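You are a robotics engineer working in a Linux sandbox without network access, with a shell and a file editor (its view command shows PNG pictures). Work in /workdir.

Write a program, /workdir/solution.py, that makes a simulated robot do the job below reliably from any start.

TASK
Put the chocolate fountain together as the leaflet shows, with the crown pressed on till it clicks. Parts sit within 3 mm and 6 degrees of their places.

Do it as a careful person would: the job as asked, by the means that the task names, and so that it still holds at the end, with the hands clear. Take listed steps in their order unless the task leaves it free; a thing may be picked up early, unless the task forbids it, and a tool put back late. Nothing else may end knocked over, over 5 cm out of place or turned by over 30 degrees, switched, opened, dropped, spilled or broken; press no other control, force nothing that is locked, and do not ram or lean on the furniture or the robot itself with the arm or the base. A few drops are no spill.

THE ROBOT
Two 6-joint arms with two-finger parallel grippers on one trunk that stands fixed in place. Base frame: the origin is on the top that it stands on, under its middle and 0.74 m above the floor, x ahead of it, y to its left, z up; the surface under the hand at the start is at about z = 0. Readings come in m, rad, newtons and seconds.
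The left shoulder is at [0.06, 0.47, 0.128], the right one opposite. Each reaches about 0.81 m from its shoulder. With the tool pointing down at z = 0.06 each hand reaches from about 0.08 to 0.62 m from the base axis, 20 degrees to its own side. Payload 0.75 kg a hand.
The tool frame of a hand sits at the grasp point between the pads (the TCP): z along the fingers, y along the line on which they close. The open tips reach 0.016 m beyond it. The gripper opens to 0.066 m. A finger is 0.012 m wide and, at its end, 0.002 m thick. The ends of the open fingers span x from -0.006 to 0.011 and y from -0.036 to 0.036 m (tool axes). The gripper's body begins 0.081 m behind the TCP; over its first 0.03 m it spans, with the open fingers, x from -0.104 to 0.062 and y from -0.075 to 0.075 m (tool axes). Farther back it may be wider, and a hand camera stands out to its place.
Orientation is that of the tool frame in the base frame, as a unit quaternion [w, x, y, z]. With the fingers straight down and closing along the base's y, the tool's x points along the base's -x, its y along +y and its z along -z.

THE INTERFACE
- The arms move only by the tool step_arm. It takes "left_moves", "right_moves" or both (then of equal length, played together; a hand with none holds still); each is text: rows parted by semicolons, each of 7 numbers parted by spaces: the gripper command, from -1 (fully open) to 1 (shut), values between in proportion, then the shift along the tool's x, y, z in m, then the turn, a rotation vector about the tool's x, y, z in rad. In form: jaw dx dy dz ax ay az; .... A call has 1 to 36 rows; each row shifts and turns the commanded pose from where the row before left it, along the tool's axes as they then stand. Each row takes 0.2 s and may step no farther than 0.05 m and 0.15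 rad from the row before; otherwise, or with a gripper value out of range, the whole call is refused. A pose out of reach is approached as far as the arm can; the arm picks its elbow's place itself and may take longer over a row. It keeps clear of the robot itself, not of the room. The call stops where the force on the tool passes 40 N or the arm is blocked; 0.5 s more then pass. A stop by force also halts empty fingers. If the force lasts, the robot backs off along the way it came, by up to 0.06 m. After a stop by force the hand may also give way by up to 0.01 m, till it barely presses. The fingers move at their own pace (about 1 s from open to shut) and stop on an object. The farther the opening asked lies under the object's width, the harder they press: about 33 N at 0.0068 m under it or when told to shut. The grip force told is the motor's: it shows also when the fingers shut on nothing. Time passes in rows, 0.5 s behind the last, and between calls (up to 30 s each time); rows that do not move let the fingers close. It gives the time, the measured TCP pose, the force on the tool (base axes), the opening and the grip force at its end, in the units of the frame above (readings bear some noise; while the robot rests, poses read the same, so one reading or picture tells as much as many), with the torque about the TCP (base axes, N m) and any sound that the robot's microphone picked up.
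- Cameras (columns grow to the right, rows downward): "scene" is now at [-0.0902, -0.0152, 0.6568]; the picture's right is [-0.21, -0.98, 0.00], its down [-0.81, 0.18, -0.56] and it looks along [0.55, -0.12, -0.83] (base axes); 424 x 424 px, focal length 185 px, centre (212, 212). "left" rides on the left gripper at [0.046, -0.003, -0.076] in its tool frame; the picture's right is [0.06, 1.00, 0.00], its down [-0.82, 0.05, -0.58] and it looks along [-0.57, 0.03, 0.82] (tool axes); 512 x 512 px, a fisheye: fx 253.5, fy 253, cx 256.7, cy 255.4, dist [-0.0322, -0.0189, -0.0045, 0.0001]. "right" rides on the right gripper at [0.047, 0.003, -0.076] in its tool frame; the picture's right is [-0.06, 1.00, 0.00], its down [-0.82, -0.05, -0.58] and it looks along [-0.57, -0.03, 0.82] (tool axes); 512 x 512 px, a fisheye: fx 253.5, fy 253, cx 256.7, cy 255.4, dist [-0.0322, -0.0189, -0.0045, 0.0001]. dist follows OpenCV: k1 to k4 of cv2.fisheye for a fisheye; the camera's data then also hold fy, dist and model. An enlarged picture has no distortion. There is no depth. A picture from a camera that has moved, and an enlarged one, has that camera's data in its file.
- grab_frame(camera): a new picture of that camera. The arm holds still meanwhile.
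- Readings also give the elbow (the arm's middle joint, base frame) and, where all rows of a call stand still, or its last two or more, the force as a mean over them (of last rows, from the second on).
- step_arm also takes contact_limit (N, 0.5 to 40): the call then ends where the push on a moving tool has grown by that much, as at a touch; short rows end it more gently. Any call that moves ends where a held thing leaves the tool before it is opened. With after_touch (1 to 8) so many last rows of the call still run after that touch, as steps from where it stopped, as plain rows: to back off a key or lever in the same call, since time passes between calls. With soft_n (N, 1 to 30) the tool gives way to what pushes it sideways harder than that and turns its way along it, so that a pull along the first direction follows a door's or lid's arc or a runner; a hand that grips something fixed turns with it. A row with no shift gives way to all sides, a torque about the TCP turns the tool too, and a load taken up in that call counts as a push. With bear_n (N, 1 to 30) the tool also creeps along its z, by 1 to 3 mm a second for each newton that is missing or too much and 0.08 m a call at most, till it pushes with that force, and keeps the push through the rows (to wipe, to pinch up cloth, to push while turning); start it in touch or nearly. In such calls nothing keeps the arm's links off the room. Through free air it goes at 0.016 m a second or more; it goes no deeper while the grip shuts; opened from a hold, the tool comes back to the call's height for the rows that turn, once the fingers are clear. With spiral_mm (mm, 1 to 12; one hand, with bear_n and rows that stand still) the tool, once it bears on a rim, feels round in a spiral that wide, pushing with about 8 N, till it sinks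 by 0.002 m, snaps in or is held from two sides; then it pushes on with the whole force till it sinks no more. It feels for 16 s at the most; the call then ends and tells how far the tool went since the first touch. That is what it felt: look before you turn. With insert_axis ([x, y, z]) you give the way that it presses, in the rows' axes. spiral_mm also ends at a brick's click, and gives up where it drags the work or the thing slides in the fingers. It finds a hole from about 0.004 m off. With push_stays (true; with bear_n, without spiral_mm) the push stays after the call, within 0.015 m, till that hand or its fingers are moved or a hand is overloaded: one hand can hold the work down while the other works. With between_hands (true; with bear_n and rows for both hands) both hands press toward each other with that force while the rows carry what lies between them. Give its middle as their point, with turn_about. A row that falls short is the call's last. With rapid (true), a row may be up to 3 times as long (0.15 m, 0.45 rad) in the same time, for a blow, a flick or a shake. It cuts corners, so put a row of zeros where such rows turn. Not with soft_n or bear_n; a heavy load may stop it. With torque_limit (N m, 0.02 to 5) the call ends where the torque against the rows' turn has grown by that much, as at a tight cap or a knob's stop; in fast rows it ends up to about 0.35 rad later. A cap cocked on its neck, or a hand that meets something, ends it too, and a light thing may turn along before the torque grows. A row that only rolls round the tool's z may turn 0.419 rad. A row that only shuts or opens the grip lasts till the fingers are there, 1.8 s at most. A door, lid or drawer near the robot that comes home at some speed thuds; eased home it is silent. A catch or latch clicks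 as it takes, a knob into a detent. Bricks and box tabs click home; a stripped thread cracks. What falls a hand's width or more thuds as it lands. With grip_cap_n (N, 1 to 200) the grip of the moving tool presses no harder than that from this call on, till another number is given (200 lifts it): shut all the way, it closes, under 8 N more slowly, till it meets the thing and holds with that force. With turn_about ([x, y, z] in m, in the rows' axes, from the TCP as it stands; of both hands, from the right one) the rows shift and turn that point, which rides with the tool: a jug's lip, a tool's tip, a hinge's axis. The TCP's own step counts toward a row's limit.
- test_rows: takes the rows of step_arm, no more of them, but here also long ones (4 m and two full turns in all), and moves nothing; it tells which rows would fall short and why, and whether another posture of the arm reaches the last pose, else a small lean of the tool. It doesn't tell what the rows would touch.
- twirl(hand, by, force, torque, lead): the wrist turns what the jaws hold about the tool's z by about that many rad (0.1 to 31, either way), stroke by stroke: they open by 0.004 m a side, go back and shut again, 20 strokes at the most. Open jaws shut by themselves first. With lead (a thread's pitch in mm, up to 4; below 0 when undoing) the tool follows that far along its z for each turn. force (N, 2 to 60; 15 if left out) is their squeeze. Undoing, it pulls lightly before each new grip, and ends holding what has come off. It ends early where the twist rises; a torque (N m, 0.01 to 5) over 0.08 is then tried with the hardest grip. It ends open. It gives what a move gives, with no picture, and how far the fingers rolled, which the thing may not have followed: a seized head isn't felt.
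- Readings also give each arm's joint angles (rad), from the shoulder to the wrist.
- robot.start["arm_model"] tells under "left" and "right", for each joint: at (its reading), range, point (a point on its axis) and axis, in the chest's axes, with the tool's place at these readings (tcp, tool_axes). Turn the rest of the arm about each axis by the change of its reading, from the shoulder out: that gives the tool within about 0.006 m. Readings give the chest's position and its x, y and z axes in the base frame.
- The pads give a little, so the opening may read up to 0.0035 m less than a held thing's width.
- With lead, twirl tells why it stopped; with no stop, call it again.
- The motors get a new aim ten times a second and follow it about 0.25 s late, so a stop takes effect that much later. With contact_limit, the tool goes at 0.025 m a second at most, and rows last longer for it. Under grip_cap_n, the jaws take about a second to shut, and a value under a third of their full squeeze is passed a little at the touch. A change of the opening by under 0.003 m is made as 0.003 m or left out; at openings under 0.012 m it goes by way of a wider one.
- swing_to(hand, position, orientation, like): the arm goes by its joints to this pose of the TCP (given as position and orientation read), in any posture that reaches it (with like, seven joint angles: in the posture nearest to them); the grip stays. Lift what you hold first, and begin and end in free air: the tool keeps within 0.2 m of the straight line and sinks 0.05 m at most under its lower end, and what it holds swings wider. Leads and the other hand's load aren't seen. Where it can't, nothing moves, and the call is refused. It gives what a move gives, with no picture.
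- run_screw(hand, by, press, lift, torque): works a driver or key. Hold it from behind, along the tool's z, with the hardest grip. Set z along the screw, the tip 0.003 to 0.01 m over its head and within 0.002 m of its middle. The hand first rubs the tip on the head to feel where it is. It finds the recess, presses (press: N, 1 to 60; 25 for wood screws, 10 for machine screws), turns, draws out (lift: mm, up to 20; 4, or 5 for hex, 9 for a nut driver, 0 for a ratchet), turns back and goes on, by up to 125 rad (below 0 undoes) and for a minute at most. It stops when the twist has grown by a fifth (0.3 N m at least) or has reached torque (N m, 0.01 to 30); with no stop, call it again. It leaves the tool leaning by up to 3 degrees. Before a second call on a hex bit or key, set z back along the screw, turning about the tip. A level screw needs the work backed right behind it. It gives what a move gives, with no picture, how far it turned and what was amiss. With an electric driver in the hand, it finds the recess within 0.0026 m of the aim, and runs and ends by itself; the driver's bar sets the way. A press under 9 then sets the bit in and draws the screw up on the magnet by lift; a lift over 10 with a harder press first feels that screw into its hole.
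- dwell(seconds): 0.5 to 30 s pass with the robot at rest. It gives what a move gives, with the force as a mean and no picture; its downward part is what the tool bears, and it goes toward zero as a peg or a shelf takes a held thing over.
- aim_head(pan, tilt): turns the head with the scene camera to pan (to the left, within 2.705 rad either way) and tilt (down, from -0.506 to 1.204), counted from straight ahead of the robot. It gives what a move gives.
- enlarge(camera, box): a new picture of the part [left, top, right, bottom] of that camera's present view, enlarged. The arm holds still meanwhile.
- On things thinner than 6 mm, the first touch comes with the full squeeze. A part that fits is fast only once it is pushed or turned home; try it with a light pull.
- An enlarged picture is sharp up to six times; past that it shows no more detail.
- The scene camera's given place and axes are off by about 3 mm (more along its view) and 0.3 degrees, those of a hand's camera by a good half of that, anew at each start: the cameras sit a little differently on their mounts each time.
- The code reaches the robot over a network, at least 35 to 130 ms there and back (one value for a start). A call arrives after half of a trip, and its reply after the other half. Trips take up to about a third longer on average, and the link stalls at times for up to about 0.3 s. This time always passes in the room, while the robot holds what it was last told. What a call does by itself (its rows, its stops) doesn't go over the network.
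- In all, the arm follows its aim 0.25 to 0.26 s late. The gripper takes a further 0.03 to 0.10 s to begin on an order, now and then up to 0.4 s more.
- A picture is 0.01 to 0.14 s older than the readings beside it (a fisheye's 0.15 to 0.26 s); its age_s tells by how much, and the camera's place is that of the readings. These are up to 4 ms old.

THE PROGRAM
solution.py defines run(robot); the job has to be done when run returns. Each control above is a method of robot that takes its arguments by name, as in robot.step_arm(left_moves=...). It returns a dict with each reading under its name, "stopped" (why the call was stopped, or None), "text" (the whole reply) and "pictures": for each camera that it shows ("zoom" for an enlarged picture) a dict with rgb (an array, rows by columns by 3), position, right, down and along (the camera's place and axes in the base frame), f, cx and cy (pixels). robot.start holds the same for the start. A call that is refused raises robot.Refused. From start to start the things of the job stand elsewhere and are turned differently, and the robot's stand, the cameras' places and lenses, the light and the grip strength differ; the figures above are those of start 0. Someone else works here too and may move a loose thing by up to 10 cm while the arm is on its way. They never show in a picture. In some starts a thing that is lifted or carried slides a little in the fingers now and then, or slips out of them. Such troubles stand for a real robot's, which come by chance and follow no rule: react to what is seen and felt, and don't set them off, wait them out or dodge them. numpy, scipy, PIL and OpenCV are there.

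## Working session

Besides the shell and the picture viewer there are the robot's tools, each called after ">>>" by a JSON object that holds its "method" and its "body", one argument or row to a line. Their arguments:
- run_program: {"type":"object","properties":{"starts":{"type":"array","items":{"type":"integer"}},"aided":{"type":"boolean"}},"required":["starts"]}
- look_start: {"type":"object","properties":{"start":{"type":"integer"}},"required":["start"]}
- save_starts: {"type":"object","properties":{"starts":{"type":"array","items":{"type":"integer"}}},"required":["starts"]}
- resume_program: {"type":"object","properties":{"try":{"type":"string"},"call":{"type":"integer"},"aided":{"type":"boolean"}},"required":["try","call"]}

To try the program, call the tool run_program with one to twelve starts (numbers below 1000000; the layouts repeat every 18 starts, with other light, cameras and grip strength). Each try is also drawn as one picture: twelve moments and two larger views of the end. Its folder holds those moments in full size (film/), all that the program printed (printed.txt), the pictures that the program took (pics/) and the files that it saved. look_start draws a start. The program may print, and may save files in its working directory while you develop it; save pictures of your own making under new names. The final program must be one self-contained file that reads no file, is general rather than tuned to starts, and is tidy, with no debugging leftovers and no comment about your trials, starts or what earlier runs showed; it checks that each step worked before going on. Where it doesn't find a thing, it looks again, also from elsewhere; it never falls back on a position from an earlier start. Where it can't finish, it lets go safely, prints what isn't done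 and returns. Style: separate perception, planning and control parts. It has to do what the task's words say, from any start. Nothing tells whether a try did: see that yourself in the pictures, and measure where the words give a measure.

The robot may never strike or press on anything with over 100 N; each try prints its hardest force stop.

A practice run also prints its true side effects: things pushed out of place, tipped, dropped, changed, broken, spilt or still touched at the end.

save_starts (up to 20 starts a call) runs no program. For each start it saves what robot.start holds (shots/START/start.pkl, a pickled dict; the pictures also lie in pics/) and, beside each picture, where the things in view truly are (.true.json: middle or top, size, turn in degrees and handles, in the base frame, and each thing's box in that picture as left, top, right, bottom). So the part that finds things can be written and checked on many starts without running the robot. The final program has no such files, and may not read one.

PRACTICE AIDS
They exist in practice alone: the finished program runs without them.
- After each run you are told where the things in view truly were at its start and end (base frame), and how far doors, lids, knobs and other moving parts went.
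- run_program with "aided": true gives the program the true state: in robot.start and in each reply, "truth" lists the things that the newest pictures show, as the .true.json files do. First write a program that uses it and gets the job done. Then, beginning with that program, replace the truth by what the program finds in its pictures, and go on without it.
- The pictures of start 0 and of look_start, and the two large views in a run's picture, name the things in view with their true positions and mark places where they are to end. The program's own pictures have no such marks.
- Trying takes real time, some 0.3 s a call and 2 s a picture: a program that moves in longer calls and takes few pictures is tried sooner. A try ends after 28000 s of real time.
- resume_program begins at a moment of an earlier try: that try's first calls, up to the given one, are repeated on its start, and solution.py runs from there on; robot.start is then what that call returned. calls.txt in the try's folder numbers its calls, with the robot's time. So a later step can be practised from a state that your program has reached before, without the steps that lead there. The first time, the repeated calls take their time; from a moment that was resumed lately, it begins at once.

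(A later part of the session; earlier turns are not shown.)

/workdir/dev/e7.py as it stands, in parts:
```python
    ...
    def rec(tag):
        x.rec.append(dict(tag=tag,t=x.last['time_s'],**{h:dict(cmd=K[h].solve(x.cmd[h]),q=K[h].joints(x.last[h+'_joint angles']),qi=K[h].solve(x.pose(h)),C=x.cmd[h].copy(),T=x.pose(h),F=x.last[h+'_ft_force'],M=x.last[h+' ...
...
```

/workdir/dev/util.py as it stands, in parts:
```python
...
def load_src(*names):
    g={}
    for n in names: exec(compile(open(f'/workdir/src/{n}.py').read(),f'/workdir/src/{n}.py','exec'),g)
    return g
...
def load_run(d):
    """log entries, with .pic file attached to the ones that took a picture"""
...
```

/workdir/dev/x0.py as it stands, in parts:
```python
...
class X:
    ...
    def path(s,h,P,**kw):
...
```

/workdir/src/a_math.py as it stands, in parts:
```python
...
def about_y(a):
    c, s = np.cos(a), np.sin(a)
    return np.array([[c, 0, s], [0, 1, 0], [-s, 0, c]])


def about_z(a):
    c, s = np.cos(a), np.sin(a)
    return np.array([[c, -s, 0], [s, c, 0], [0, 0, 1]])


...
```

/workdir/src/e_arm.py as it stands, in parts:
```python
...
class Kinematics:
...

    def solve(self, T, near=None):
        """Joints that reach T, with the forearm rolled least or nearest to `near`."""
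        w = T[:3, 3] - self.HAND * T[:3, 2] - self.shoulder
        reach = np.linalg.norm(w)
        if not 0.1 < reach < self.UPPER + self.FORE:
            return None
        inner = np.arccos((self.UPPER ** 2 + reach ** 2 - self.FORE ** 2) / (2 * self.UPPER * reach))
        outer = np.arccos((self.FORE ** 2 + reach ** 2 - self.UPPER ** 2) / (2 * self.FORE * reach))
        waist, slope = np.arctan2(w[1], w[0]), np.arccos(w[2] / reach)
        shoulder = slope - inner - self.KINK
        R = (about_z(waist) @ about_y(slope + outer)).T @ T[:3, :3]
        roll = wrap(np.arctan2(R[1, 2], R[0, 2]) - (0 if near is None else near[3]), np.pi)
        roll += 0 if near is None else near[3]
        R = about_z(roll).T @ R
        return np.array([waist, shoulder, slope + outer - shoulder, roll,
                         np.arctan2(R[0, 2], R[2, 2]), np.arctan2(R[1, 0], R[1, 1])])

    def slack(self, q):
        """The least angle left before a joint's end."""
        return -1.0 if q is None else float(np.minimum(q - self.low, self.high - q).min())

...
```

```bash
cd /workdir && cat dev/x0.py dev/util.py dev/gcal.py mont.py; cat dev/t6.py; cat dev/e7.py
```

```text
import numpy as np, pickle
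from scipy.spatial.transform import Rotation as Ro
def R_of(q): return Ro.from_quat([q[1],q[2],q[3],q[0]]).as_matrix()
def rot(v): return Ro.from_rotvec(v).as_matrix()
def rv(R): return Ro.from_matrix(R).as_rotvec()
def mkT(R,p):
    T=np.eye(4);T[:3,:3]=R;T[:3,3]=p;return T
def toolR(az,tilt,flip=False):
    z=np.array([np.sin(tilt)*np.cos(az),np.sin(tilt)*np.sin(az),-np.cos(tilt)]);y=np.array([-np.sin(az),np.cos(az),0])
    if flip:y=-y
    return np.column_stack([np.cross(y,z),y,z])
SH={'left':np.array([0.06,0.47,0.128]),'right':np.array([0.06,-0.47,0.128])}
D=np.radians
class X:
    def __init__(s,robot):
        s.r=robot;s.last=dict(robot.start);s.log=[];s.n=0
        s.cmd={h:s.pose(h) for h in SH};s.jaw={h:(-1 if s.last[h+'_finger_gap']>0.06 else 1) for h in SH}
        s.truth={t['name']:t for t in robot.start.get('truth',[])}
        s.log.append(dict(n=0,call='start',reply={k:v for k,v in robot.start.items() if k!='pictures'}))
    def pose(s,h): return mkT(R_of(s.last[h+'_orientation']),s.last[h+'_position'])
    def call(s,name,**kw):
        r=getattr(s.r,name)(**kw);s.n+=1
        s.last.update({k:v for k,v in r.items() if k!='pictures'})
        for t in r.get('truth',[]): s.truth[t['name']]=t
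        s.log.append(dict(n=s.n,call=name,kw=kw,reply={k:v for k,v in r.items() if k!='pictures'},state={k:v for k,v in s.last.items() if k not in('pictures','text','truth')},cmd={h:s.cmd[h].copy() for h in SH},cams={c:{k:v for k,v in p.items() if k!='rgb'} for c,p in r['pictures'].items()}))
        if r['stopped']: print('  stopped',s.n,r['stopped'])
        return r
    def save(s): pickle.dump(s.log,open('log.pkl','wb'))
    def go(s,h,T,step=0.03,astep=0.12,still=0,**kw):
        A=s.cmd[h];d=T[:3,3]-A[:3,3];w=rv(A[:3,:3].T@T[:3,:3])
        n=max(1,int(np.ceil(max(np.linalg.norm(d)/step,np.linalg.norm(w)/astep))))
        P=[mkT(A[:3,:3]@rot(w*i/n),A[:3,3]+d*i/n) for i in range(1,n+1)]+[T]*still
        return s.path(h,P,**kw)
    def path(s,h,P,**kw):
        A=s.cmd[h];rows=[]
        for B in P:
            M=np.linalg.inv(A)@B;rows.append('%.3f '%s.jaw[h]+' '.join('%.5f'%v for v in [*M[:3,3],*rv(M[:3,:3])]));A=B
        for i in range(0,len(rows),36):
            s.cmd[h]=P[min(i+35,len(P)-1)]
            r=s.call('step_arm',**{h+'_moves':';'.join(rows[i:i+36])},**kw)
            if r['stopped']:
                s.cmd[h]=s.pose(h);break
        return r
    def settle(s,h,T,n=3,**kw):
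        r=s.go(h,T,**kw)
        for i in range(n):
            M=s.pose(h);e=T[:3,3]-M[:3,3];w=rv(T[:3,:3]@M[:3,:3].T)
            if np.linalg.norm(e)<0.0007 and np.linalg.norm(w)<0.006:break
            r=s.go(h,mkT(rot(w)@s.cmd[h][:3,:3],s.cmd[h][:3,3]+e))
        return r
    def grip(s,h,j,**kw):
        s.jaw[h]=j
        return s.call('step_arm',**{h+'_moves':'%.3f 0 0 0 0 0 0'%j},**kw)
    def radial(s,h,p):
        return np.arctan2(p[1]-SH[h][1],p[0]-SH[h][0])
    def at(s,h,p,tilt=0,daz=0,flip=False):
        return mkT(toolR(s.radial(h,p)+D(daz),D(tilt),flip),p)
    def frame(s,c):
        r=s.call('grab_frame',camera=c);s.lastpic=r['pictures'][c];return s.lastpic
    def campose(s,c):
        p=s.r.start['pictures'][c];C=mkT(np.column_stack([p['right'],p['down'],p['along']]),p['position'])
        if c!='scene':
            T0=mkT(R_of(s.r.start[c+'_orientation']),s.r.start[c+'_position']);C=s.pose(c)@np.linalg.inv(T0)@C
        return C,p
    def zoom(s,c,P,size):
        C,p=s.campose(c);v=C[:3,:3].T@(np.array(P)-C[:3,3]);hw=size/2/np.linalg.norm(v)
        if c=='scene':
            u=np.array([p['cx'],p['cy']])+p['f']*v[:2]/v[2];hw*=p['f']*np.linalg.norm(v)/v[2];N=424
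        else:
            r=np.hypot(v[0],v[1]);th=np.arctan2(r,v[2]);k=p['dist'];td=th*(1+k[0]*th**2+k[1]*th**4+k[2]*th**6+k[3]*th**8)
            u=np.array([p['cx'],p['cy']])+p['f']*td*v[:2]/r;hw*=p['f'];N=512
        b=np.clip([u[0]-hw,u[1]-hw,u[0]+hw,u[1]+hw],0,N)
        try: return s.call('enlarge',camera=c,box=[int(round(x)) for x in b])['pictures']['zoom']
        except s.r.Refused as e: s.n+=1;print('refused',e)
    def c(s,n): return np.array(s.truth[n]['centre'])
    def show(s,h,tag=''):
        M=s.pose(h);C=s.cmd[h]
        print(s.n,tag,h,'p',np.round(M[:3,3],4),'err',np.round((M[:3,3]-C[:3,3])*1e3,1),np.round(np.degrees(rv(M[:3,:3]@C[:3,:3].T)),1),'F',s.last[h+'_ft_force'],'gap',s.last[h+'_finger_gap'],s.last[h+'_grip_force'],'q',s.last[h+'_joint angles'])
import sys,os,glob,json,pickle
sys.path.insert(0,'/workdir')
from PIL import Image
from mont import mont
def load_src(*names):
    g={}
    for n in names: exec(compile(open(f'/workdir/src/{n}.py').read(),f'/workdir/src/{n}.py','exec'),g)
    return g
import numpy as np
def load_run(d):
    """log entries, with .pic file attached to the ones that took a picture"""
    log=pickle.load(open(d+'/log.pkl','rb'))
    files=[f for f in sorted(glob.glob(d+'/pics/*.png'),key=lambda f:int(os.path.basename(f).split('_')[0])) if not os.path.basename(f).startswith('000')]
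    k=0
    for e in log:
        if e.get('cams'):
            e['file']=files[k];k+=1;e['cam']=e['kw']['camera']
    assert k==len(files),(k,len(files))
    return log
def pic_data(e):
    d=dict(list(e['cams'].values())[0]);d['rgb']=np.array(Image.open(e['file']).convert('RGB'));return d
"""generic shape calibration: make(v)->shape ; views: dict(P,M,M0,C,hidden)"""
import sys,time; sys.path.insert(0,'/workdir/dev')
from util import *
G=load_src('a_math','b_shapes','c_picture','d_match');globals().update(G)
def quatR(q): return Rotation.from_quat([q[1],q[2],q[3],q[0]]).as_matrix()
def draw(P,outlines,size=512,gamma=0.7):
    k=size/P.size[0];im=cv2.resize((255*(P.rgb/255.)**gamma).astype(np.uint8),None,fx=k,fy=k,interpolation=cv2.INTER_CUBIC)
    for o in outlines:
        if o is None or not len(o): continue
        off,w=o.snap(o.grain)
        for u,ww in zip(o.pixels,w): cv2.circle(im,tuple(np.rint(((u+0.5)*k-0.5)*8).astype(int)),6,(0,255,0) if ww>0.2 else (255,0,0),-1,cv2.LINE_AA,3)
    return Image.fromarray(im)
def calibrate(make,V,keys,views,widths=(4,3,2,1.5,1,1),sig=2.0,step=0.1):
    V0=dict(V);n=len(keys)
    for w in widths:
        S=make(V);Sp=[make({**V,k:V[k]+step}) for k in keys];H=np.eye(n)/sig**2;g=np.array([V0[k]-V[k] for k in keys])/sig**2;keepv=[]
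        for v in views:
            o=Outline(v['P'],S,v['M'],v.get('hidden'),gap=4,most=900)
            if len(o)<12: continue
            off,worth=o.snap(w*o.grain);eye=inv(v['M'])[:3,3];Gm=np.zeros((len(o),n));sp=max(4/o.scale,0.4*MM)
            for i,s in enumerate(Sp):
                p,t,c=s.edges(eye,sp)
                if not len(p): continue
                d,j=cKDTree(np.c_[p,c]).query(np.c_[o.points,o.curves]);D=p[j]-o.points;tm=unit(t[j]+o.tangents*np.sign((t[j]*o.tangents).sum(1))[:,None]);D-=tm*(D*tm).sum(1)[:,None]
                Gm[:,i]=np.where(d<1.2*sp+2*step*MM,(o.across[:,:3]*D).sum(1)/step,0)
            pc=np.bincount(o.curves,worth)[o.curves]*o.gap;W=worth*o.gap/(20+pc/10)/(0.4**2+(0.05e-3*o.fineness)**2+1.5**2*o.crowded)
            J=o.across;pr=np.linalg.inv(v['C']+np.eye(6)*1e-9);A=J.T@(J*W[:,None])+pr;B=J.T@(Gm*W[:,None]);b=J.T@(W*off)-pr@twist_between(v['M0'],v['M'])
            Ai=np.linalg.inv(A);H+=Gm.T@(Gm*W[:,None])-B.T@Ai@B;g+=Gm.T@(W*off)-B.T@Ai@b;keepv.append((v,Ai,B,b));v['sup']=worth.mean();v['o']=o
        dv=np.linalg.solve(H,g)
        for k,d in zip(keys,dv): V[k]+=d
        for v,Ai,B,b in keepv: v['M']=nudge(v['M'],Ai@(b-B@dv))
    sd=np.sqrt(np.diag(np.linalg.inv(H)))
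    print(' '.join(f'{k}={V[k]:.2f}({s:.2f})' for k,s in zip(keys,sd)),'| sup',np.round([v.get('sup',0) for v in views],2)[:14])
def true_pose(e,name,holder=None):
    t={t['name']:t for t in e['reply']['truth']}[name];R=rot([0,0,t['yaw']*DEG])
    return pose(np.array(t['centre'])-R[:,2]*t['size'][2]/2,R)
def view(e,name,S,yaw=1e-4):
    P=Picture(pic_data(e));T=true_pose(e,name);M=inv(P.stated)@T
    cs=scatter(3,.3) if e['cam']=='scene' else scatter(5,3)
    A=adjoint(inv(M));C=A@cs@A.T+scatter(.5,np.array([.01,.01,yaw]))
    f=match(P,S,M,C);return dict(P=P,M=f.M,M0=M,C=C,f=f)
import sys
from PIL import Image
def mont(files,out,cols=3,size=None,rot=False):
    ims=[Image.open(f).convert('RGB') if isinstance(f,str) else f for f in files]
    if rot: ims=[i.rotate(180) for i in ims]
    if size: ims=[i.resize((size,int(size*i.height/i.width)),Image.LANCZOS) for i in ims]
    w=max(i.width for i in ims);h=max(i.height for i in ims)
    W=Image.new('RGB',(w*min(cols,len(ims)),h*((len(ims)+cols-1)//cols)))
    for k,i in enumerate(ims): W.paste(i,((k%cols)*w,(k//cols)*h))
    W.save(out)
if __name__=='__main__':
    mont(sys.argv[4:],sys.argv[1],int(sys.argv[2]),int(sys.argv[3]) or None)
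from gcal import *
L=load_run('runs/004_start0')
body=Lathe([(0, 0), (10.48, 0), (10.48, 18), (6, 22), (6, 149.3), (5, 150.3), (3.05, 150.3),(3.05, 165), (1.5, 168), (0, 168)], faint=[5, 7])
vs=[view(L[n],'auger',body) for n in (6,24,25,27)]
make=lambda v:Group([(body,pose()),(Screw(6,v['r'],v['z0'],v['p'],v['turns']/100,v['t']),pose(R=about_z(v['ph']/10)))])
best=[]
for ph in (0,):
 for z0 in np.arange(20,39,1.0):
  for p in np.arange(17,23,0.5):
    S=make(dict(r=13,z0=z0,p=p,turns=500,t=1.2,ph=ph));best.append((np.mean([Outline(v['P'],S,v['M'],most=200).snap(3)[1].mean() for v in vs[:2]]),z0,p))
best.sort(reverse=True);print(best[:5])
V=dict(r=13,z0=best[0][1],p=best[0][2],turns=500,t=1.2,ph=0)
calibrate(make,V,['r','z0','p','t'],vs)
ims=[draw(v['P'],[v['o']],500) for v in vs]
base=Lathe([(0, 0), (79.3, 0), (83.7, 6.6), (78.7, 35), (69, 56), (62, 66), (60, 66), (60, 70),(14.87, 70), (14.87, 80), (11.94, 83), (0, 83)], faint=[1])
mk=lambda v:Group.of(base,Hull.box((-v['w'],v['w']),(-v['w'],v['w']),(83,v['h'])));V=dict(w=4,h=103)
vs=[view(L[n],'fountain base',mk(V),0.5) for n in (4,37,41)]
calibrate(mk,V,['w','h'],vs)
ims+=[draw(v['P'],[v['o']],500) for v in vs]
mont(ims,'pics/a.png',4)
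print([t for t in L[3]['reply']['truth'] if t['name'] in('leaflet','drying peg','auger')])
def run(robot):
    x=X(robot);x.rec=[]
    try: main(x)
    finally:
        x.save();pickle.dump(x.rec,open('rec.pkl','wb'))
def main(x):
    K={h:Kinematics(h,x.r.start) for h in HANDS}
    def quat(R):
        q=Ro.from_matrix(R).as_quat();return [float(q[3]),*map(float,q[:3])]
    def rec(tag):
        x.rec.append(dict(tag=tag,t=x.last['time_s'],**{h:dict(cmd=K[h].solve(x.cmd[h]),q=K[h].joints(x.last[h+'_joint angles']),qi=K[h].solve(x.pose(h)),C=x.cmd[h].copy(),T=x.pose(h),F=x.last[h+'_ft_force'],M=x.last[h+'_torque']) for h in HANDS}))
    def both(Q,tag,**kw):
        for h in HANDS:
            A=x.cmd[h];rows=[]
            for q in Q[h]:
                B=q;M=inv(A)@B;rows.append('1 '+' '.join('%.6f'%v for v in [*M[:3,3],*rv(M[:3,:3])]));A=B
            x.cmd[h]=A;kw[h+'_moves']=';'.join(rows)
        x.call('step_arm',**kw);rec(tag)
    for h,p,t in (('left',[0.30,0.10,0.30],45),('right',[0.37,-0.10,0.16],45)):
        T=x.at(h,p,t);r=x.call('swing_to',hand=h,position=list(map(float,p)),orientation=quat(T[:3,:3]));x.cmd[h]=T;x.show(h);print(r['text'][:200])
    rec('swing')
    x.jaw={h:1 for h in HANDS};x.grip('right',1);x.grip('left',1)
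    x.go('right',x.at('right',[0.37,-0.10,0.03],45))
    u=x.cmd['left'][:3,1].copy();sizes=np.repeat([2.2,1.5,1.1,0.8,0.5],14)
    x.go('left',shifted(x.cmd['left'],-u*0.05));x.go('left',shifted(x.cmd['left'],u*0.01))
    d=-1
    for s in sizes:
        if x.last['right_ft_force'][2]>27: d=1
        if d==1 and x.last['right_position'][2]>0.03: d=0
        both({'left':[shifted(x.cmd['left'],u*s*MM)],'right':[shifted(x.cmd['right'],UP*d*2*MM)]},'s%.1f'%s)
    print(x.last['text'][:300])
```

```bash
cd /workdir && python mont.py pics/a.png 3 600 start0/pics/000_scene.png start0/pics/000_left.png start0/pics/000_right.png; ls runs/004_start0 runs/004_start0/pics | head -80; cat start0/pics/000_scene.json; python - <<'E'
import pickle
d=pickle.load(open('shots/0/start.pkl','rb'))
print([k for k in d])
print(d['text'][:3000])
E
```

```text
runs/004_start0:
calls.txt
film
film.png
log.pkl
pics
printed.txt
solution.py

runs/004_start0/pics:
000_left.json
000_left.png
000_right.json
000_right.png
000_scene.json
000_scene.png
004_scene.json
004_scene.png
005_zoom.json
005_zoom.png
006_zoom.json
006_zoom.png
007_zoom.json
007_zoom.png
008_zoom.json
008_zoom.png
009_zoom.json
009_zoom.png
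010_zoom.json
010_zoom.png
011_zoom.json
011_zoom.png
012_zoom.json
012_zoom.png
013_zoom.json
013_zoom.png
014_left.json
014_left.png
015_right.json
015_right.png
018_right.json
018_right.png
019_zoom.json
019_zoom.png
020_zoom.json
020_zoom.png
021_zoom.json
021_zoom.png
022_zoom.json
022_zoom.png
025_right.json
025_right.png
026_zoom.json
026_zoom.png
027_zoom.json
027_zoom.png
028_zoom.json
028_zoom.png
029_zoom.json
029_zoom.png
032_right.json
032_right.png
033_zoom.json
033_zoom.png
036_right.json
036_right.png
039_right.json
039_right.png
040_zoom.json
040_zoom.png
041_zoom.json
041_zoom.png
044_right.json
044_right.png
045_zoom.json
045_zoom.png
049_left.json
049_left.png
050_zoom.json
050_zoom.png
{"position": [-0.0902, -0.0152, 0.6568], "right": [-0.213, -0.9771, 0.0], "down": [-0.8072, 0.176, -0.5635], "along": [0.5506, -0.12, -0.8261], "f": 184.8, "cx": 212.0, "cy": 212.0, "age_s": 0.031}['stopped', 'text', 'time_s', 'left_position', 'left_orientation', 'left_ft_force', 'left_torque', 'left_finger_gap', 'left_grip_force', 'left_joint angles', 'left_elbow', 'right_position', 'right_orientation', 'right_ft_force', 'right_torque', 'right_finger_gap', 'right_grip_force', 'right_joint angles', 'right_elbow', 'chest position', 'chest axes', 'head pan, tilt', 'pictures', 'arm_model']
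time_s: 0.0
left_position: [0.2847, 0.0479, 0.2655]
left_orientation: [-0.006, 0.003, 1.0, 0.011]
left_ft_force: [0.1, -0.8, 0.0]
left_torque: [0.0, 0.0, 0.01]
left_finger_gap: 0.066
left_grip_force: 0.0
left_joint angles: [1.082, 0.531, 0.0, 0.67, 0.002, 1.965, 1.073]
left_elbow: [0.1549, 0.2911, 0.3571]
right_position: [0.349, -0.2295, 0.2396]
right_orientation: [-0.009, -0.002, 1.0, -0.006]
right_ft_force: [-0.1, 0.0, 0.1]
right_torque: [0.03, -0.03, -0.03]
right_finger_gap: 0.066
right_grip_force: 0.1
right_joint angles: [0.693, 0.072, 0.0, 1.445, 0.002, 1.646, 0.689]
right_elbow: [0.1217, -0.4179, 0.4229]
chest position: [0.0, 0.0, 0.128]
chest axes: [[1.0, 0.0, 0.0], [0.0, 1.0, 0.0], [0.0, 0.0, 1.0]]
head pan, tilt: [-0.215, 0.972]
```

View /workdir/pics/a.png

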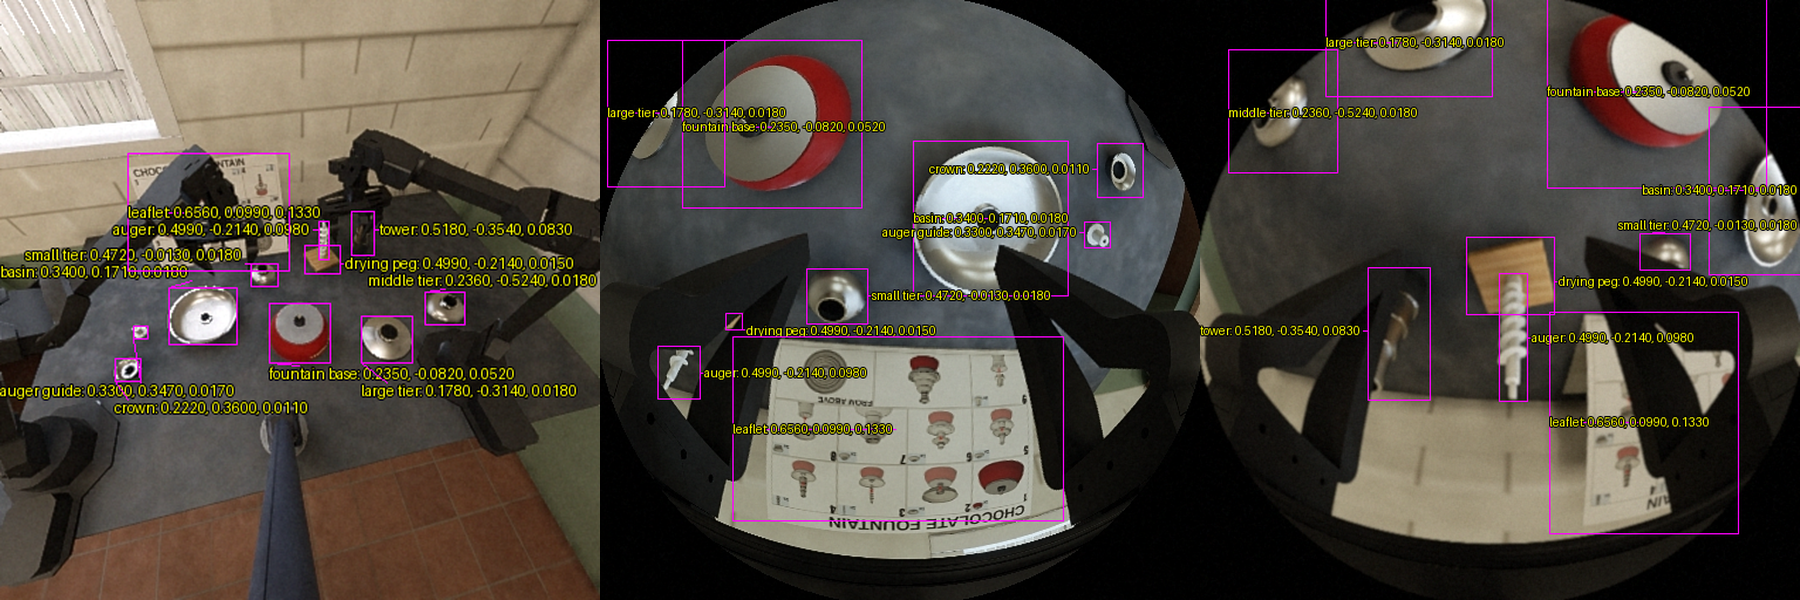

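```bash
cd /workdir && python - <<'E'
import pickle,numpy as np
np.set_printoptions(precision=2,suppress=True,linewidth=200)
for d in ('008_start0','009_start0','010_start0'):
    try: R=pickle.load(open(f'runs/{d}/rec.pkl','rb'))
    except Exception as e: print(d,e);continue
    print(d,len(R),sorted(set(r['tag'] for r in R)))
R=pickle.load(open('runs/010_start0/rec.pkl','rb'))
e=np.degrees([r['left']['cmd']-r['left']['qi'] for r in R[1:]])
q=np.degrees([r['left']['qi'] for r in R[1:]])
for i in range(0,45): print(R[i+1]['tag'],e[i],q[i]-q[i-1])
E
python - <<'E'
import json,glob
S={}
for f in glob.glob('/workdir/shots/*/pics/*scene.true.json'):
    j=json.load(open(f))
    if not S: print(str(j)[:600])
    for t in (j['things'] if isinstance(j,dict) and 'things' in j else []): S.setdefault(t['name'],set()).add(tuple(t['size']))
    S.setdefault('_',set())
print(S)
E
```

```text
008_start0 65 ['back', 'back0', 'far', 'far0', 'lim', 'small', 'swing', 'tiny', 'zero']
009_start0 71 ['d0.30', 'd0.48', 'd0.70', 'd0.95', 'd1.40', 'd1.90', 'd3.00', 'swing', 'u0.30', 'u0.48', 'u0.70', 'u0.95', 'u1.40', 'u1.90', 'u3.00']
010_start0 71 ['s0.5', 's0.8', 's1.1', 's1.5', 's2.2', 'swing']
s2.2 [ 0.35 -0.65 -0.73 -0.44 -0.16  0.51] [-15.67   0.21  -0.02  15.32  -0.02 -21.75]
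s2.2 [ 0.41 -0.75 -0.65 -0.22 -0.14  0.32] [ 0.36  0.04 -0.04 -0.61 -0.06  0.76]
s2.2 [ 0.47 -0.76 -0.68 -0.3  -0.11  0.41] [ 0.35 -0.04  0.08 -0.32 -0.08  0.47]
s2.2 [ 0.5  -0.78 -0.63 -0.34 -0.13  0.45] [ 0.39 -0.02 -0.   -0.36 -0.02  0.53]
s2.2 [ 0.51 -0.8  -0.62 -0.35 -0.13  0.46] [ 0.41 -0.02  0.02 -0.38 -0.04  0.56]
s2.2 [ 0.53 -0.86 -0.5  -0.37 -0.29  0.64] [ 0.4   0.02 -0.07 -0.39  0.12  0.39]
s2.2 [ 0.31 -0.85 -0.57 -0.18 -0.21  0.35] [ 0.64 -0.05  0.1  -0.59 -0.11  0.86]
s2.2 [ 0.63 -0.88 -0.55 -0.65 -0.21  0.74] [ 0.1  -0.    0.01  0.06 -0.03  0.18]
s2.2 [ 0.45 -0.97 -0.42 -0.42 -0.16  0.57] [ 0.6   0.06 -0.1  -0.63 -0.08  0.74]
s2.2 [ 0.6  -0.91 -0.53 -0.46 -0.07  0.75] [ 0.26 -0.09  0.13 -0.37 -0.12  0.4 ]
s2.2 [ 0.55 -0.89 -0.52 -0.54 -0.14  0.72] [ 0.47 -0.04  0.02 -0.33  0.05  0.61]
s2.2 [ 0.45 -0.93 -0.56 -0.39 -0.03  0.4 ] [ 0.52  0.02  0.06 -0.56 -0.13  0.9 ]
s2.2 [ 0.32 -0.92 -0.55 -0.23 -0.01  0.36] [ 0.55 -0.03  0.01 -0.57 -0.04  0.62]
s2.2 [ 0.39 -0.94 -0.55 -0.31  0.01  0.46] [ 0.34  0.01  0.01 -0.33 -0.03  0.47]
s1.5 [ 0.32 -0.9  -0.61 -0.25  0.04  0.37] [ 0.36 -0.05  0.07 -0.34 -0.03  0.49]
s1.5 [ 0.24 -0.97 -0.45 -0.23 -0.19  0.27] [ 0.37  0.07 -0.16 -0.3   0.22  0.5 ]
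s1.5 [ 0.47 -0.97 -0.46 -0.46 -0.2   0.59] [ 0.05 -0.01  0.01 -0.05 -0.    0.07]
s1.5 [ 0.42 -0.96 -0.48 -0.42 -0.17  0.52] [ 0.34 -0.01  0.03 -0.32 -0.03  0.47]
s1.5 [ 0.49 -0.96 -0.48 -0.49 -0.17  0.61] [ 0.22  0.   -0.   -0.21 -0.    0.3 ]
s1.5 [ 0.52 -0.95 -0.51 -0.53 -0.15  0.66] [ 0.26 -0.02  0.04 -0.24 -0.02  0.35]
s1.5 [ 0.51 -0.94 -0.56 -0.4  -0.06  0.6 ] [ 0.3  -0.01  0.05 -0.41 -0.1   0.46]
s1.5 [ 0.45 -0.89 -0.57 -0.36 -0.09  0.52] [ 0.34 -0.05  0.01 -0.33  0.04  0.47]
s1.5 [ 0.53 -0.92 -0.53 -0.52 -0.17  0.55] [ 0.21  0.04 -0.05 -0.12  0.09  0.36]
s1.5 [ 0.48 -0.92 -0.53 -0.48 -0.17  0.48] [ 0.34 -0.    0.   -0.32  0.    0.47]
s1.5 [ 0.56 -0.91 -0.56 -0.56 -0.15  0.6 ] [ 0.2   0.    0.02 -0.19 -0.02  0.28]
s1.5 [ 0.54 -0.9  -0.59 -0.47 -0.06  0.63] [ 0.31 -0.01  0.02 -0.38 -0.08  0.36]
s1.5 [ 0.5  -0.82 -0.67 -0.44 -0.06  0.58] [ 0.32 -0.07  0.08 -0.31  0.01  0.45]
s1.5 [ 0.49 -0.85 -0.6  -0.44 -0.1   0.58] [ 0.29  0.04 -0.08 -0.28  0.05  0.4 ]
s1.1 [ 0.46 -0.82 -0.64 -0.42 -0.08  0.53] [ 0.24 -0.02  0.04 -0.23 -0.01  0.33]
s1.1 [ 0.44 -0.81 -0.61 -0.41 -0.11  0.51] [ 0.23  0.   -0.04 -0.22  0.05  0.31]
s1.1 [ 0.42 -0.83 -0.6  -0.39 -0.11  0.48] [ 0.23  0.03 -0.03 -0.22  0.01  0.32]
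s1.1 [ 0.56 -0.82 -0.59 -0.53 -0.13  0.67] [ 0.07  0.   -0.02 -0.06  0.02  0.09]
s1.1 [ 0.52 -0.78 -0.61 -0.5  -0.14  0.62] [ 0.25 -0.03  0.01 -0.24  0.03  0.34]
s1.1 [ 0.38 -0.74 -0.63 -0.38 -0.17  0.43] [ 0.35 -0.03  0.01 -0.33  0.04  0.47]
s1.1 [ 0.43 -0.71 -0.69 -0.3  -0.1   0.45] [ 0.16 -0.02  0.05 -0.28 -0.06  0.27]
s1.1 [ 0.44 -0.7  -0.71 -0.31 -0.08  0.45] [ 0.2   0.01  0.01 -0.19 -0.01  0.28]
s1.1 [ 0.51 -0.72 -0.69 -0.38 -0.07  0.55] [ 0.14  0.03 -0.03 -0.13  0.01  0.19]
s1.1 [ 0.48 -0.62 -0.84 -0.38  0.1   0.45] [ 0.24 -0.09  0.13 -0.2  -0.16  0.38]
s1.1 [ 0.51 -0.63 -0.75 -0.39 -0.11  0.55] [ 0.19  0.03 -0.11 -0.19  0.23  0.19]
s1.1 [ 0.51 -0.64 -0.71 -0.45 -0.17  0.41] [ 0.21  0.02 -0.06 -0.14  0.08  0.42]
s1.1 [ 0.31 -0.58 -0.86 -0.18  0.06  0.08] [ 0.41 -0.04  0.14 -0.48 -0.21  0.62]
s1.1 [ 0.26 -0.56 -0.84 -0.19  0.03  0.14] [ 0.26 -0.01 -0.04 -0.19  0.04  0.22]
s0.8 [ 0.41 -0.54 -0.86 -0.33  0.05  0.35] [0. 0. 0. 0. 0. 0.]
s0.8 [ 0.44 -0.54 -0.85 -0.45  0.03  0.59] [ 0.12  0.01 -0.02 -0.03  0.03 -0.03]
s0.8 [ 0.52 -0.53 -0.86 -0.53  0.04  0.71] [ 0.07  0.01 -0.01 -0.06  0.01  0.09]
{'time_s': 0.0, 'things': [{'name': 'fountain base', 'centre': [0.223, 0.04, 0.052], 'size': [0.168, 0.168, 0.103], 'yaw': -95.0, 'tilt': 0, 'foot_top_z': [0.0, 0.103], 'box': [184, 206, 227, 248]}, {'name': 'basin', 'centre': [0.147, 0.286, 0.018], 'size': [0.184, 0.184, 0.035], 'yaw': 107.0, 'tilt': 0, 'foot_top_z': [0.0, 0.035], 'box': [110, 219, 163, 267]}, {'name': 'auger', 'centre': [0.403, -0.094, 0.098], 'size': [0.026, 0.026, 0.168], 'yaw': -91.0, 'tilt': 0, 'foot_top_z': [0.014, 0.182], 'box': [236, 163, 246, 193]}, {'name': 'tower', 'centre': [0.423, -0.231, 0.083], 'size': [0.053, 
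{'fountain base': {(0.168, 0.168, 0.103)}, 'basin': {(0.184, 0.184, 0.035)}, 'auger': {(0.026, 0.026, 0.168)}, 'tower': {(0.053, 0.053, 0.166)}, 'large tier': {(0.14, 0.14, 0.035)}, 'middle tier': {(0.112, 0.112, 0.035)}, 'small tier': {(0.086, 0.086, 0.035)}, 'auger guide': {(0.034, 0.032, 0.034)}, 'crown': {(0.056, 0.056, 0.022)}, 'leaflet': {(0.42, 0.193, 0.265)}, 'drying peg': {(0.09, 0.09, 0.029)}, '_': set()}
```

```bash
cd /workdir
python - <<'E'
import re
s=open('/workdir/src/e_arm.py').read()
old=s[s.index('    def solve(self, T, near=None):'):s.index('    def slack(self, q):')]
new='''    def solve(self, T):
        """Joints that reach T with the elbow up and the wrist pitched forward, or None."""
        w = T[:3, 3] - self.HAND * T[:3, 2] - self.shoulder
        reach = np.linalg.norm(w)
        if not 0.1 < reach < self.UPPER + self.FORE:
            return None
        inner = np.arccos((self.UPPER ** 2 + reach ** 2 - self.FORE ** 2) / (2 * self.UPPER * reach))
        outer = np.arccos((self.FORE ** 2 + reach ** 2 - self.UPPER ** 2) / (2 * self.FORE * reach))
        waist, slope = np.arctan2(w[1], w[0]), np.arccos(w[2] / reach)
        shoulder = slope - inner - self.KINK
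        R = (about_z(waist) @ about_y(slope + outer)).T @ T[:3, :3]
        roll = np.arctan2(R[1, 2], R[0, 2])
        R = about_z(roll).T @ R
        return np.array([waist, shoulder, slope + outer - shoulder, roll,
                         np.arctan2(R[0, 2], R[2, 2]), np.arctan2(R[1, 0], R[1, 1])])

'''
s=s.replace(old,new)
open('/workdir/src/e_arm.py','w').write(s)
import pickle,numpy as np
d=pickle.load(open('/workdir/shots/0/start.pkl','rb'))
print(np.degrees(d['arm_model']['left']['range']).round(), d['arm_model']['left']['point'])
import sys; sys.path.insert(0,'/workdir/dev')
from util import *
G=load_src('a_math','b_shapes','e_arm');globals().update(G)
for i in range(18):
    d=pickle.load(open(f'/workdir/shots/{i}/start.pkl','rb'))
    print(i,d['left_position'],d['right_position'],d['chest position'],np.round(d['left_joint angles'],2),np.round(d['right_joint angles'],2), d['pictures']['scene']['position'])
E
```

```text
[[-175.  175.]
 [-104.   70.]
 [   0.    0.]
 [   2.  178.]
 [-175.  175.]
 [-105.  126.]
 [-175.  175.]] [[0.06, 0.47, -0.048], [0.06, 0.47, 0.0], [0.06, 0.47, 0.0], [0.1555, 0.2908, 0.2288], [0.2431, 0.1263, 0.3011], [0.287, 0.044, 0.3373], [0.2857, 0.0461, 0.2326]]
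0 [0.2847, 0.0479, 0.2655] [0.349, -0.2295, 0.2396] [0.0, 0.0, 0.128] [1.08 0.53 0.   0.67 0.   1.96 1.07] [0.69 0.07 0.   1.44 0.   1.65 0.69] [-0.0902 -0.0152  0.6568]
1 [0.3442, 0.0759, 0.2381] [0.3042, -0.18, 0.2395] [0.0001, -0.0002, 0.1279] [0.95 0.52 0.   0.78 0.   1.86 0.94] [0.87 0.08 0.   1.44 0.   1.65 0.86] [-0.0906 -0.0129  0.6557]
2 [0.327, 0.1336, 0.2657] [0.3105, -0.1689, 0.2894] [-0.0, -0.0002, 0.128] [0.9  0.28 0.   1.06 0.   1.82 0.89] [ 0.88  0.15  0.    1.17 -0.    1.84  0.87] [-9.530e-02 -2.000e-04  6.496e-01]
3 [0.3485, 0.3002, 0.2394] [0.3958, -0.4718, 0.2334] [-0.0001, -0.0002, 0.1279] [ 0.53 -0.07  0.    1.61  0.    1.62  0.53] [-0.   -0.07  0.    1.63  0.    1.59 -0.  ] [-0.092   0.0025  0.653 ]
4 [0.3312, 0.2568, 0.2797] [0.3944, -0.4693, 0.2022] [-0.0, 0.0, 0.1281] [ 0.67 -0.02  0.    1.42  0.    1.76  0.66] [ 0.   -0.06  0.    1.74  0.    1.49  0.  ] [-0.0849  0.0024  0.6615]
5 [0.2867, 0.0289, 0.2369] [0.3198, -0.2693, 0.2402] [0.0, -0.0, 0.1282] [1.1  0.58 0.   0.68 0.   1.9  1.09] [ 0.66 -0.09  0.    1.64  0.    1.62  0.65] [-0.0874 -0.0104  0.6592]
6 [0.2782, 0.0775, 0.267] [0.3096, -0.1689, 0.2393] [-0.0, 0.0001, 0.1281] [1.06 0.37 0.   0.92 0.   1.87 1.06] [0.88 0.12 0.   1.38 0.   1.66 0.87] [-0.0959 -0.0049  0.6492]
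7 [0.2867, 0.0256, 0.2372] [0.3486, -0.3009, 0.289] [-0.0, -0.0, 0.1281] [1.1  0.6  0.   0.64 0.   1.92 1.09] [ 0.53 -0.05  0.    1.43  0.    1.78  0.53] [-0.0893 -0.0184  0.6588]
8 [0.3449, 0.0757, 0.2365] [0.3883, -0.2662, 0.2383] [-0.0001, 0.0001, 0.128] [0.95 0.52 0.   0.78 0.   1.86 0.94] [0.56 0.11 0.   1.4  0.   1.65 0.55] [-0.0972 -0.0011  0.6479]
9 [0.3469, 0.0639, 0.2362] [0.3082, -0.1709, 0.2383] [0.0001, 0.0001, 0.1279] [0.96 0.59 0.   0.67 0.   1.91 0.95] [0.88 0.12 0.   1.4  0.   1.66 0.87] [-0.0999 -0.0049  0.6457]
10 [0.2841, 0.0528, 0.2651] [0.3066, -0.1752, 0.2397] [0.0, -0.0002, 0.1281] [1.08 0.5  0.   0.72 0.   1.94 1.07] [0.87 0.1  0.   1.41 0.   1.65 0.87] [-0.0877 -0.0059  0.6583]
11 [0.2736, 0.0923, 0.2751] [0.309, -0.1699, 0.2394] [0.0001, 0.0001, 0.1281] [1.06 0.31 0.   0.99 0.   1.86 1.05] [0.88 0.12 0.   1.38 0.   1.66 0.87] [-0.0892 -0.0092  0.6567]
12 [0.3124, 0.1655, 0.273] [0.2711, -0.097, 0.2895] [-0.0001, -0.0001, 0.1279] [0.88 0.16 0.   1.22 0.   1.78 0.87] [1.05 0.31 0.   0.95 0.   1.91 1.04] [-0.1012  0.0044  0.6445]
13 [0.3437, 0.0794, 0.2367] [0.2892, -0.204, 0.3055] [-0.0002, -0.0001, 0.128] [0.94 0.5  0.   0.82 0.   1.84 0.94] [0.86 0.02 0.   1.29 0.   1.85 0.85] [-0.0901 -0.0125  0.6563]
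14 [0.3248, 0.1402, 0.2827] [0.3206, -0.1459, 0.239] [0.0, 0.0, 0.128] [0.89 0.27 0.   1.02 0.   1.87 0.89] [0.89 0.21 0.   1.26 0.   1.69 0.88] [-0.0844 -0.0074  0.6626]
15 [0.3437, 0.239, 0.2396] [0.3412, -0.0851, 0.2375] [-0.0002, 0.0001, 0.1279] [0.68 0.04 0.   1.49 0.   1.64 0.68] [0.94 0.47 0.   0.87 0.   1.83 0.93] [-0.0929 -0.0028  0.6522]
16 [0.3379, 0.1025, 0.2382] [0.3107, -0.1682, 0.263] [0.0001, 0.0, 0.1281] [0.92 0.4  0.   0.99 0.   1.78 0.92] [0.88 0.14 0.   1.28 0.   1.74 0.87] [-0.0811 -0.0053  0.6673]
17 [0.3473, 0.0604, 0.2375] [0.3083, -0.1722, 0.2851] [-0.0, 0.0, 0.128] [0.96 0.61 0.   0.63 0.   1.93 0.95] [0.88 0.13 0.   1.21 0.   1.82 0.87] [-0.0925 -0.0032  0.6524]
```

```bash
cd /workdir && python - <<'E'
import sys; sys.path.insert(0,'dev')
from util import *
L=load_run('runs/004_start0')
for e in L:
    if 'file' in e: print(e['n'],e['call'],e['kw'],os.path.basename(e['file']),{k:v for k,v in list(e['cams'].values())[0].items() if k in('f','cx','cy','age_s')}, e['reply'].get('time_s'))
print(L[5]['reply']['text'])
print(L[4]['reply'].keys())
E
python mont.py pics/a.png 4 450 runs/004_start0/pics/{004_scene,005_zoom,013_zoom,014_left,025_right,027_zoom,040_zoom,045_zoom}.png
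```

```text
3 grab_frame {'camera': 'scene'} 004_scene.png {'f': 184.8, 'cx': 212.0, 'cy': 212.0, 'age_s': 0.036} None
4 enlarge {'camera': 'scene', 'box': [184, 203, 238, 257]} 005_zoom.png {'f': 1450.7, 'cx': 219.9, 'cy': 70.7, 'age_s': 0.039} None
5 enlarge {'camera': 'scene', 'box': [116, 196, 171, 251]} 006_zoom.png {'f': 1424.3, 'cx': 740.1, 'cy': 123.3, 'age_s': 0.032} None
6 enlarge {'camera': 'scene', 'box': [205, 144, 251, 190]} 007_zoom.png {'f': 1703.0, 'cx': 64.5, 'cy': 626.8, 'age_s': 0.016} None
7 enlarge {'camera': 'scene', 'box': [234, 141, 277, 184]} 008_zoom.png {'f': 1821.8, 'cx': -216.9, 'cy': 700.1, 'age_s': 0.042} None
8 enlarge {'camera': 'scene', 'box': [251, 214, 295, 257]} 009_zoom.png {'f': 1780.4, 'cx': -375.8, 'cy': -14.5, 'age_s': 0.035} None
9 enlarge {'camera': 'scene', 'box': [299, 198, 331, 230]} 010_zoom.png {'f': 2448.0, 'cx': -1152.8, 'cy': 185.5, 'age_s': 0.038} None
10 enlarge {'camera': 'scene', 'box': [174, 180, 196, 203]} 011_zoom.png {'f': 2956.1, 'cx': 644.0, 'cy': 540.0, 'age_s': 0.031} None
11 enlarge {'camera': 'scene', 'box': [92, 229, 103, 239]} 012_zoom.png {'f': 2956.1, 'cx': 2044.0, 'cy': -140.0, 'age_s': 0.014} None
12 enlarge {'camera': 'scene', 'box': [81, 252, 100, 271]} 013_zoom.png {'f': 2956.1, 'cx': 2156.0, 'cy': -580.0, 'age_s': 0.041} None
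13 grab_frame {'camera': 'left'} 014_left.png {'f': 253.5, 'cx': 256.7, 'cy': 255.4, 'age_s': 0.182} None
14 grab_frame {'camera': 'right'} 015_right.png {'f': 253.5, 'cx': 256.7, 'cy': 255.4, 'age_s': 0.219} None
17 grab_frame {'camera': 'right'} 018_right.png {'f': 253.5, 'cx': 256.7, 'cy': 255.4, 'age_s': 0.196} None
18 enlarge {'camera': 'right', 'box': [139, 115, 408, 384]} 019_zoom.png {'f': 354.5, 'cx': 214.1, 'cy': 271.2, 'age_s': 0.213} None
19 enlarge {'camera': 'right', 'box': [218, 132, 319, 233]} 020_zoom.png {'f': 1109.4, 'cx': 196.1, 'cy': 610.5, 'age_s': 0.206} None
20 enlarge {'camera': 'right', 'box': [220, 198, 327, 306]} 021_zoom.png {'f': 1145.1, 'cx': 174.2, 'cy': 272.6, 'age_s': 0.209} None
21 enlarge {'camera': 'right', 'box': [225, 272, 330, 378]} 022_zoom.png {'f': 1052.7, 'cx': 155.1, 'cy': -69.4, 'age_s': 0.202} None
23 grab_frame {'camera': 'right'} 025_right.png {'f': 253.5, 'cx': 256.7, 'cy': 255.4, 'age_s': 0.207} None
24 enlarge {'camera': 'right', 'box': [154, 137, 398, 380]} 026_zoom.png {'f': 416.9, 'cx': 206.7, 'cy': 247.5, 'age_s': 0.2} None
25 enlarge {'camera': 'right', 'box': [226, 145, 318, 237]} 027_zoom.png {'f': 1251.8, 'cx': 170.7, 'cy': 603.1, 'age_s': 0.203} None
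26 enlarge {'camera': 'right', 'box': [227, 212, 325, 310]} 028_zoom.png {'f': 1265.5, 'cx': 153.4, 'cy': 225.7, 'age_s': 0.196} None
27 enlarge {'camera': 'right', 'box': [232, 285, 327, 380]} 029_zoom.png {'f': 1153.6, 'cx': 135.6, 'cy': -136.0, 'age_s': 0.199} None
30 grab_frame {'camera': 'right'} 032_right.png {'f': 253.5, 'cx': 256.7, 'cy': 255.4, 'age_s': 0.193} None
31 enlarge {'camera': 'right', 'box': [210, 159, 351, 300]} 033_zoom.png {'f': 831.5, 'cx': 164.4, 'cy': 355.1, 'age_s': 0.219} None
33 grab_frame {'camera': 'right'} 036_right.png {'f': 253.5, 'cx': 256.7, 'cy': 255.4, 'age_s': 0.198} None
36 grab_frame {'camera': 'right'} 039_right.png {'f': 253.5, 'cx': 256.7, 'cy': 255.4, 'age_s': 0.207} None
37 enlarge {'camera': 'right', 'box': [149, 54, 410, 315]} 040_zoom.png {'f': 289.4, 'cx': 189.2, 'cy': 427.3, 'age_s': 0.2} None
38 enlarge {'camera': 'right', 'box': [244, 191, 321, 268]} 041_zoom.png {'f': 1608.2, 'cx': 83.0, 'cy': 430.1, 'age_s': 0.203} None
40 grab_frame {'camera': 'right'} 044_right.png {'f': 253.5, 'cx': 256.7, 'cy': 255.4, 'age_s': 0.207} None
41 enlarge {'camera': 'right', 'box': [246, 173, 312, 238]} 045_zoom.png {'f': 1852.7, 'cx': 82.2, 'cy': 639.8, 'age_s': 0.2} None
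44 grab_frame {'camera': 'left'} 049_left.png {'f': 253.5, 'cx': 256.7, 'cy': 255.4, 'age_s': 0.194} None
45 enlarge {'camera': 'left', 'box': [138, 161, 363, 387]} 050_zoom.png {'f': 469.5, 'cx': 272.9, 'cy': 205.9, 'age_s': 0.178} None
46 enlarge {'camera': 'left', 'box': [214, 178, 294, 258]} 051_zoom.png {'f': 1546.5, 'cx': 273.4, 'cy': 495.6, 'age_s': 0.181} None
48 enlarge {'camera': 'left', 'box': [137, 160, 364, 387]} 053_zoom.png {'f': 464.6, 'cx': 272.8, 'cy': 207.5, 'age_s': 0.178} None
49 enlarge {'camera': 'left', 'box': [213, 177, 294, 257]} 054_zoom.png {'f': 1531.2, 'cx': 276.5, 'cy': 499.6, 'age_s': 0.205} None
51 enlarge {'camera': 'left', 'box': [137, 159, 364, 386]} 057_zoom.png {'f': 465.5, 'cx': 272.8, 'cy': 210.0, 'age_s': 0.176} None
52 enlarge {'camera': 'left', 'box': [214, 176, 294, 257]} 058_zoom.png {'f': 1523.6, 'cx': 273.1, 'cy': 501.7, 'age_s': 0.202} None
53 grab_frame {'camera': 'right'} 059_right.png {'f': 253.5, 'cx': 256.7, 'cy': 255.4, 'age_s': 0.225} None
7.71 times; it has an f, cx and cy of its own
dict_keys(['stopped', 'text', '7.85 times; it has an f, cx and cy of its own', 'truth'])
```

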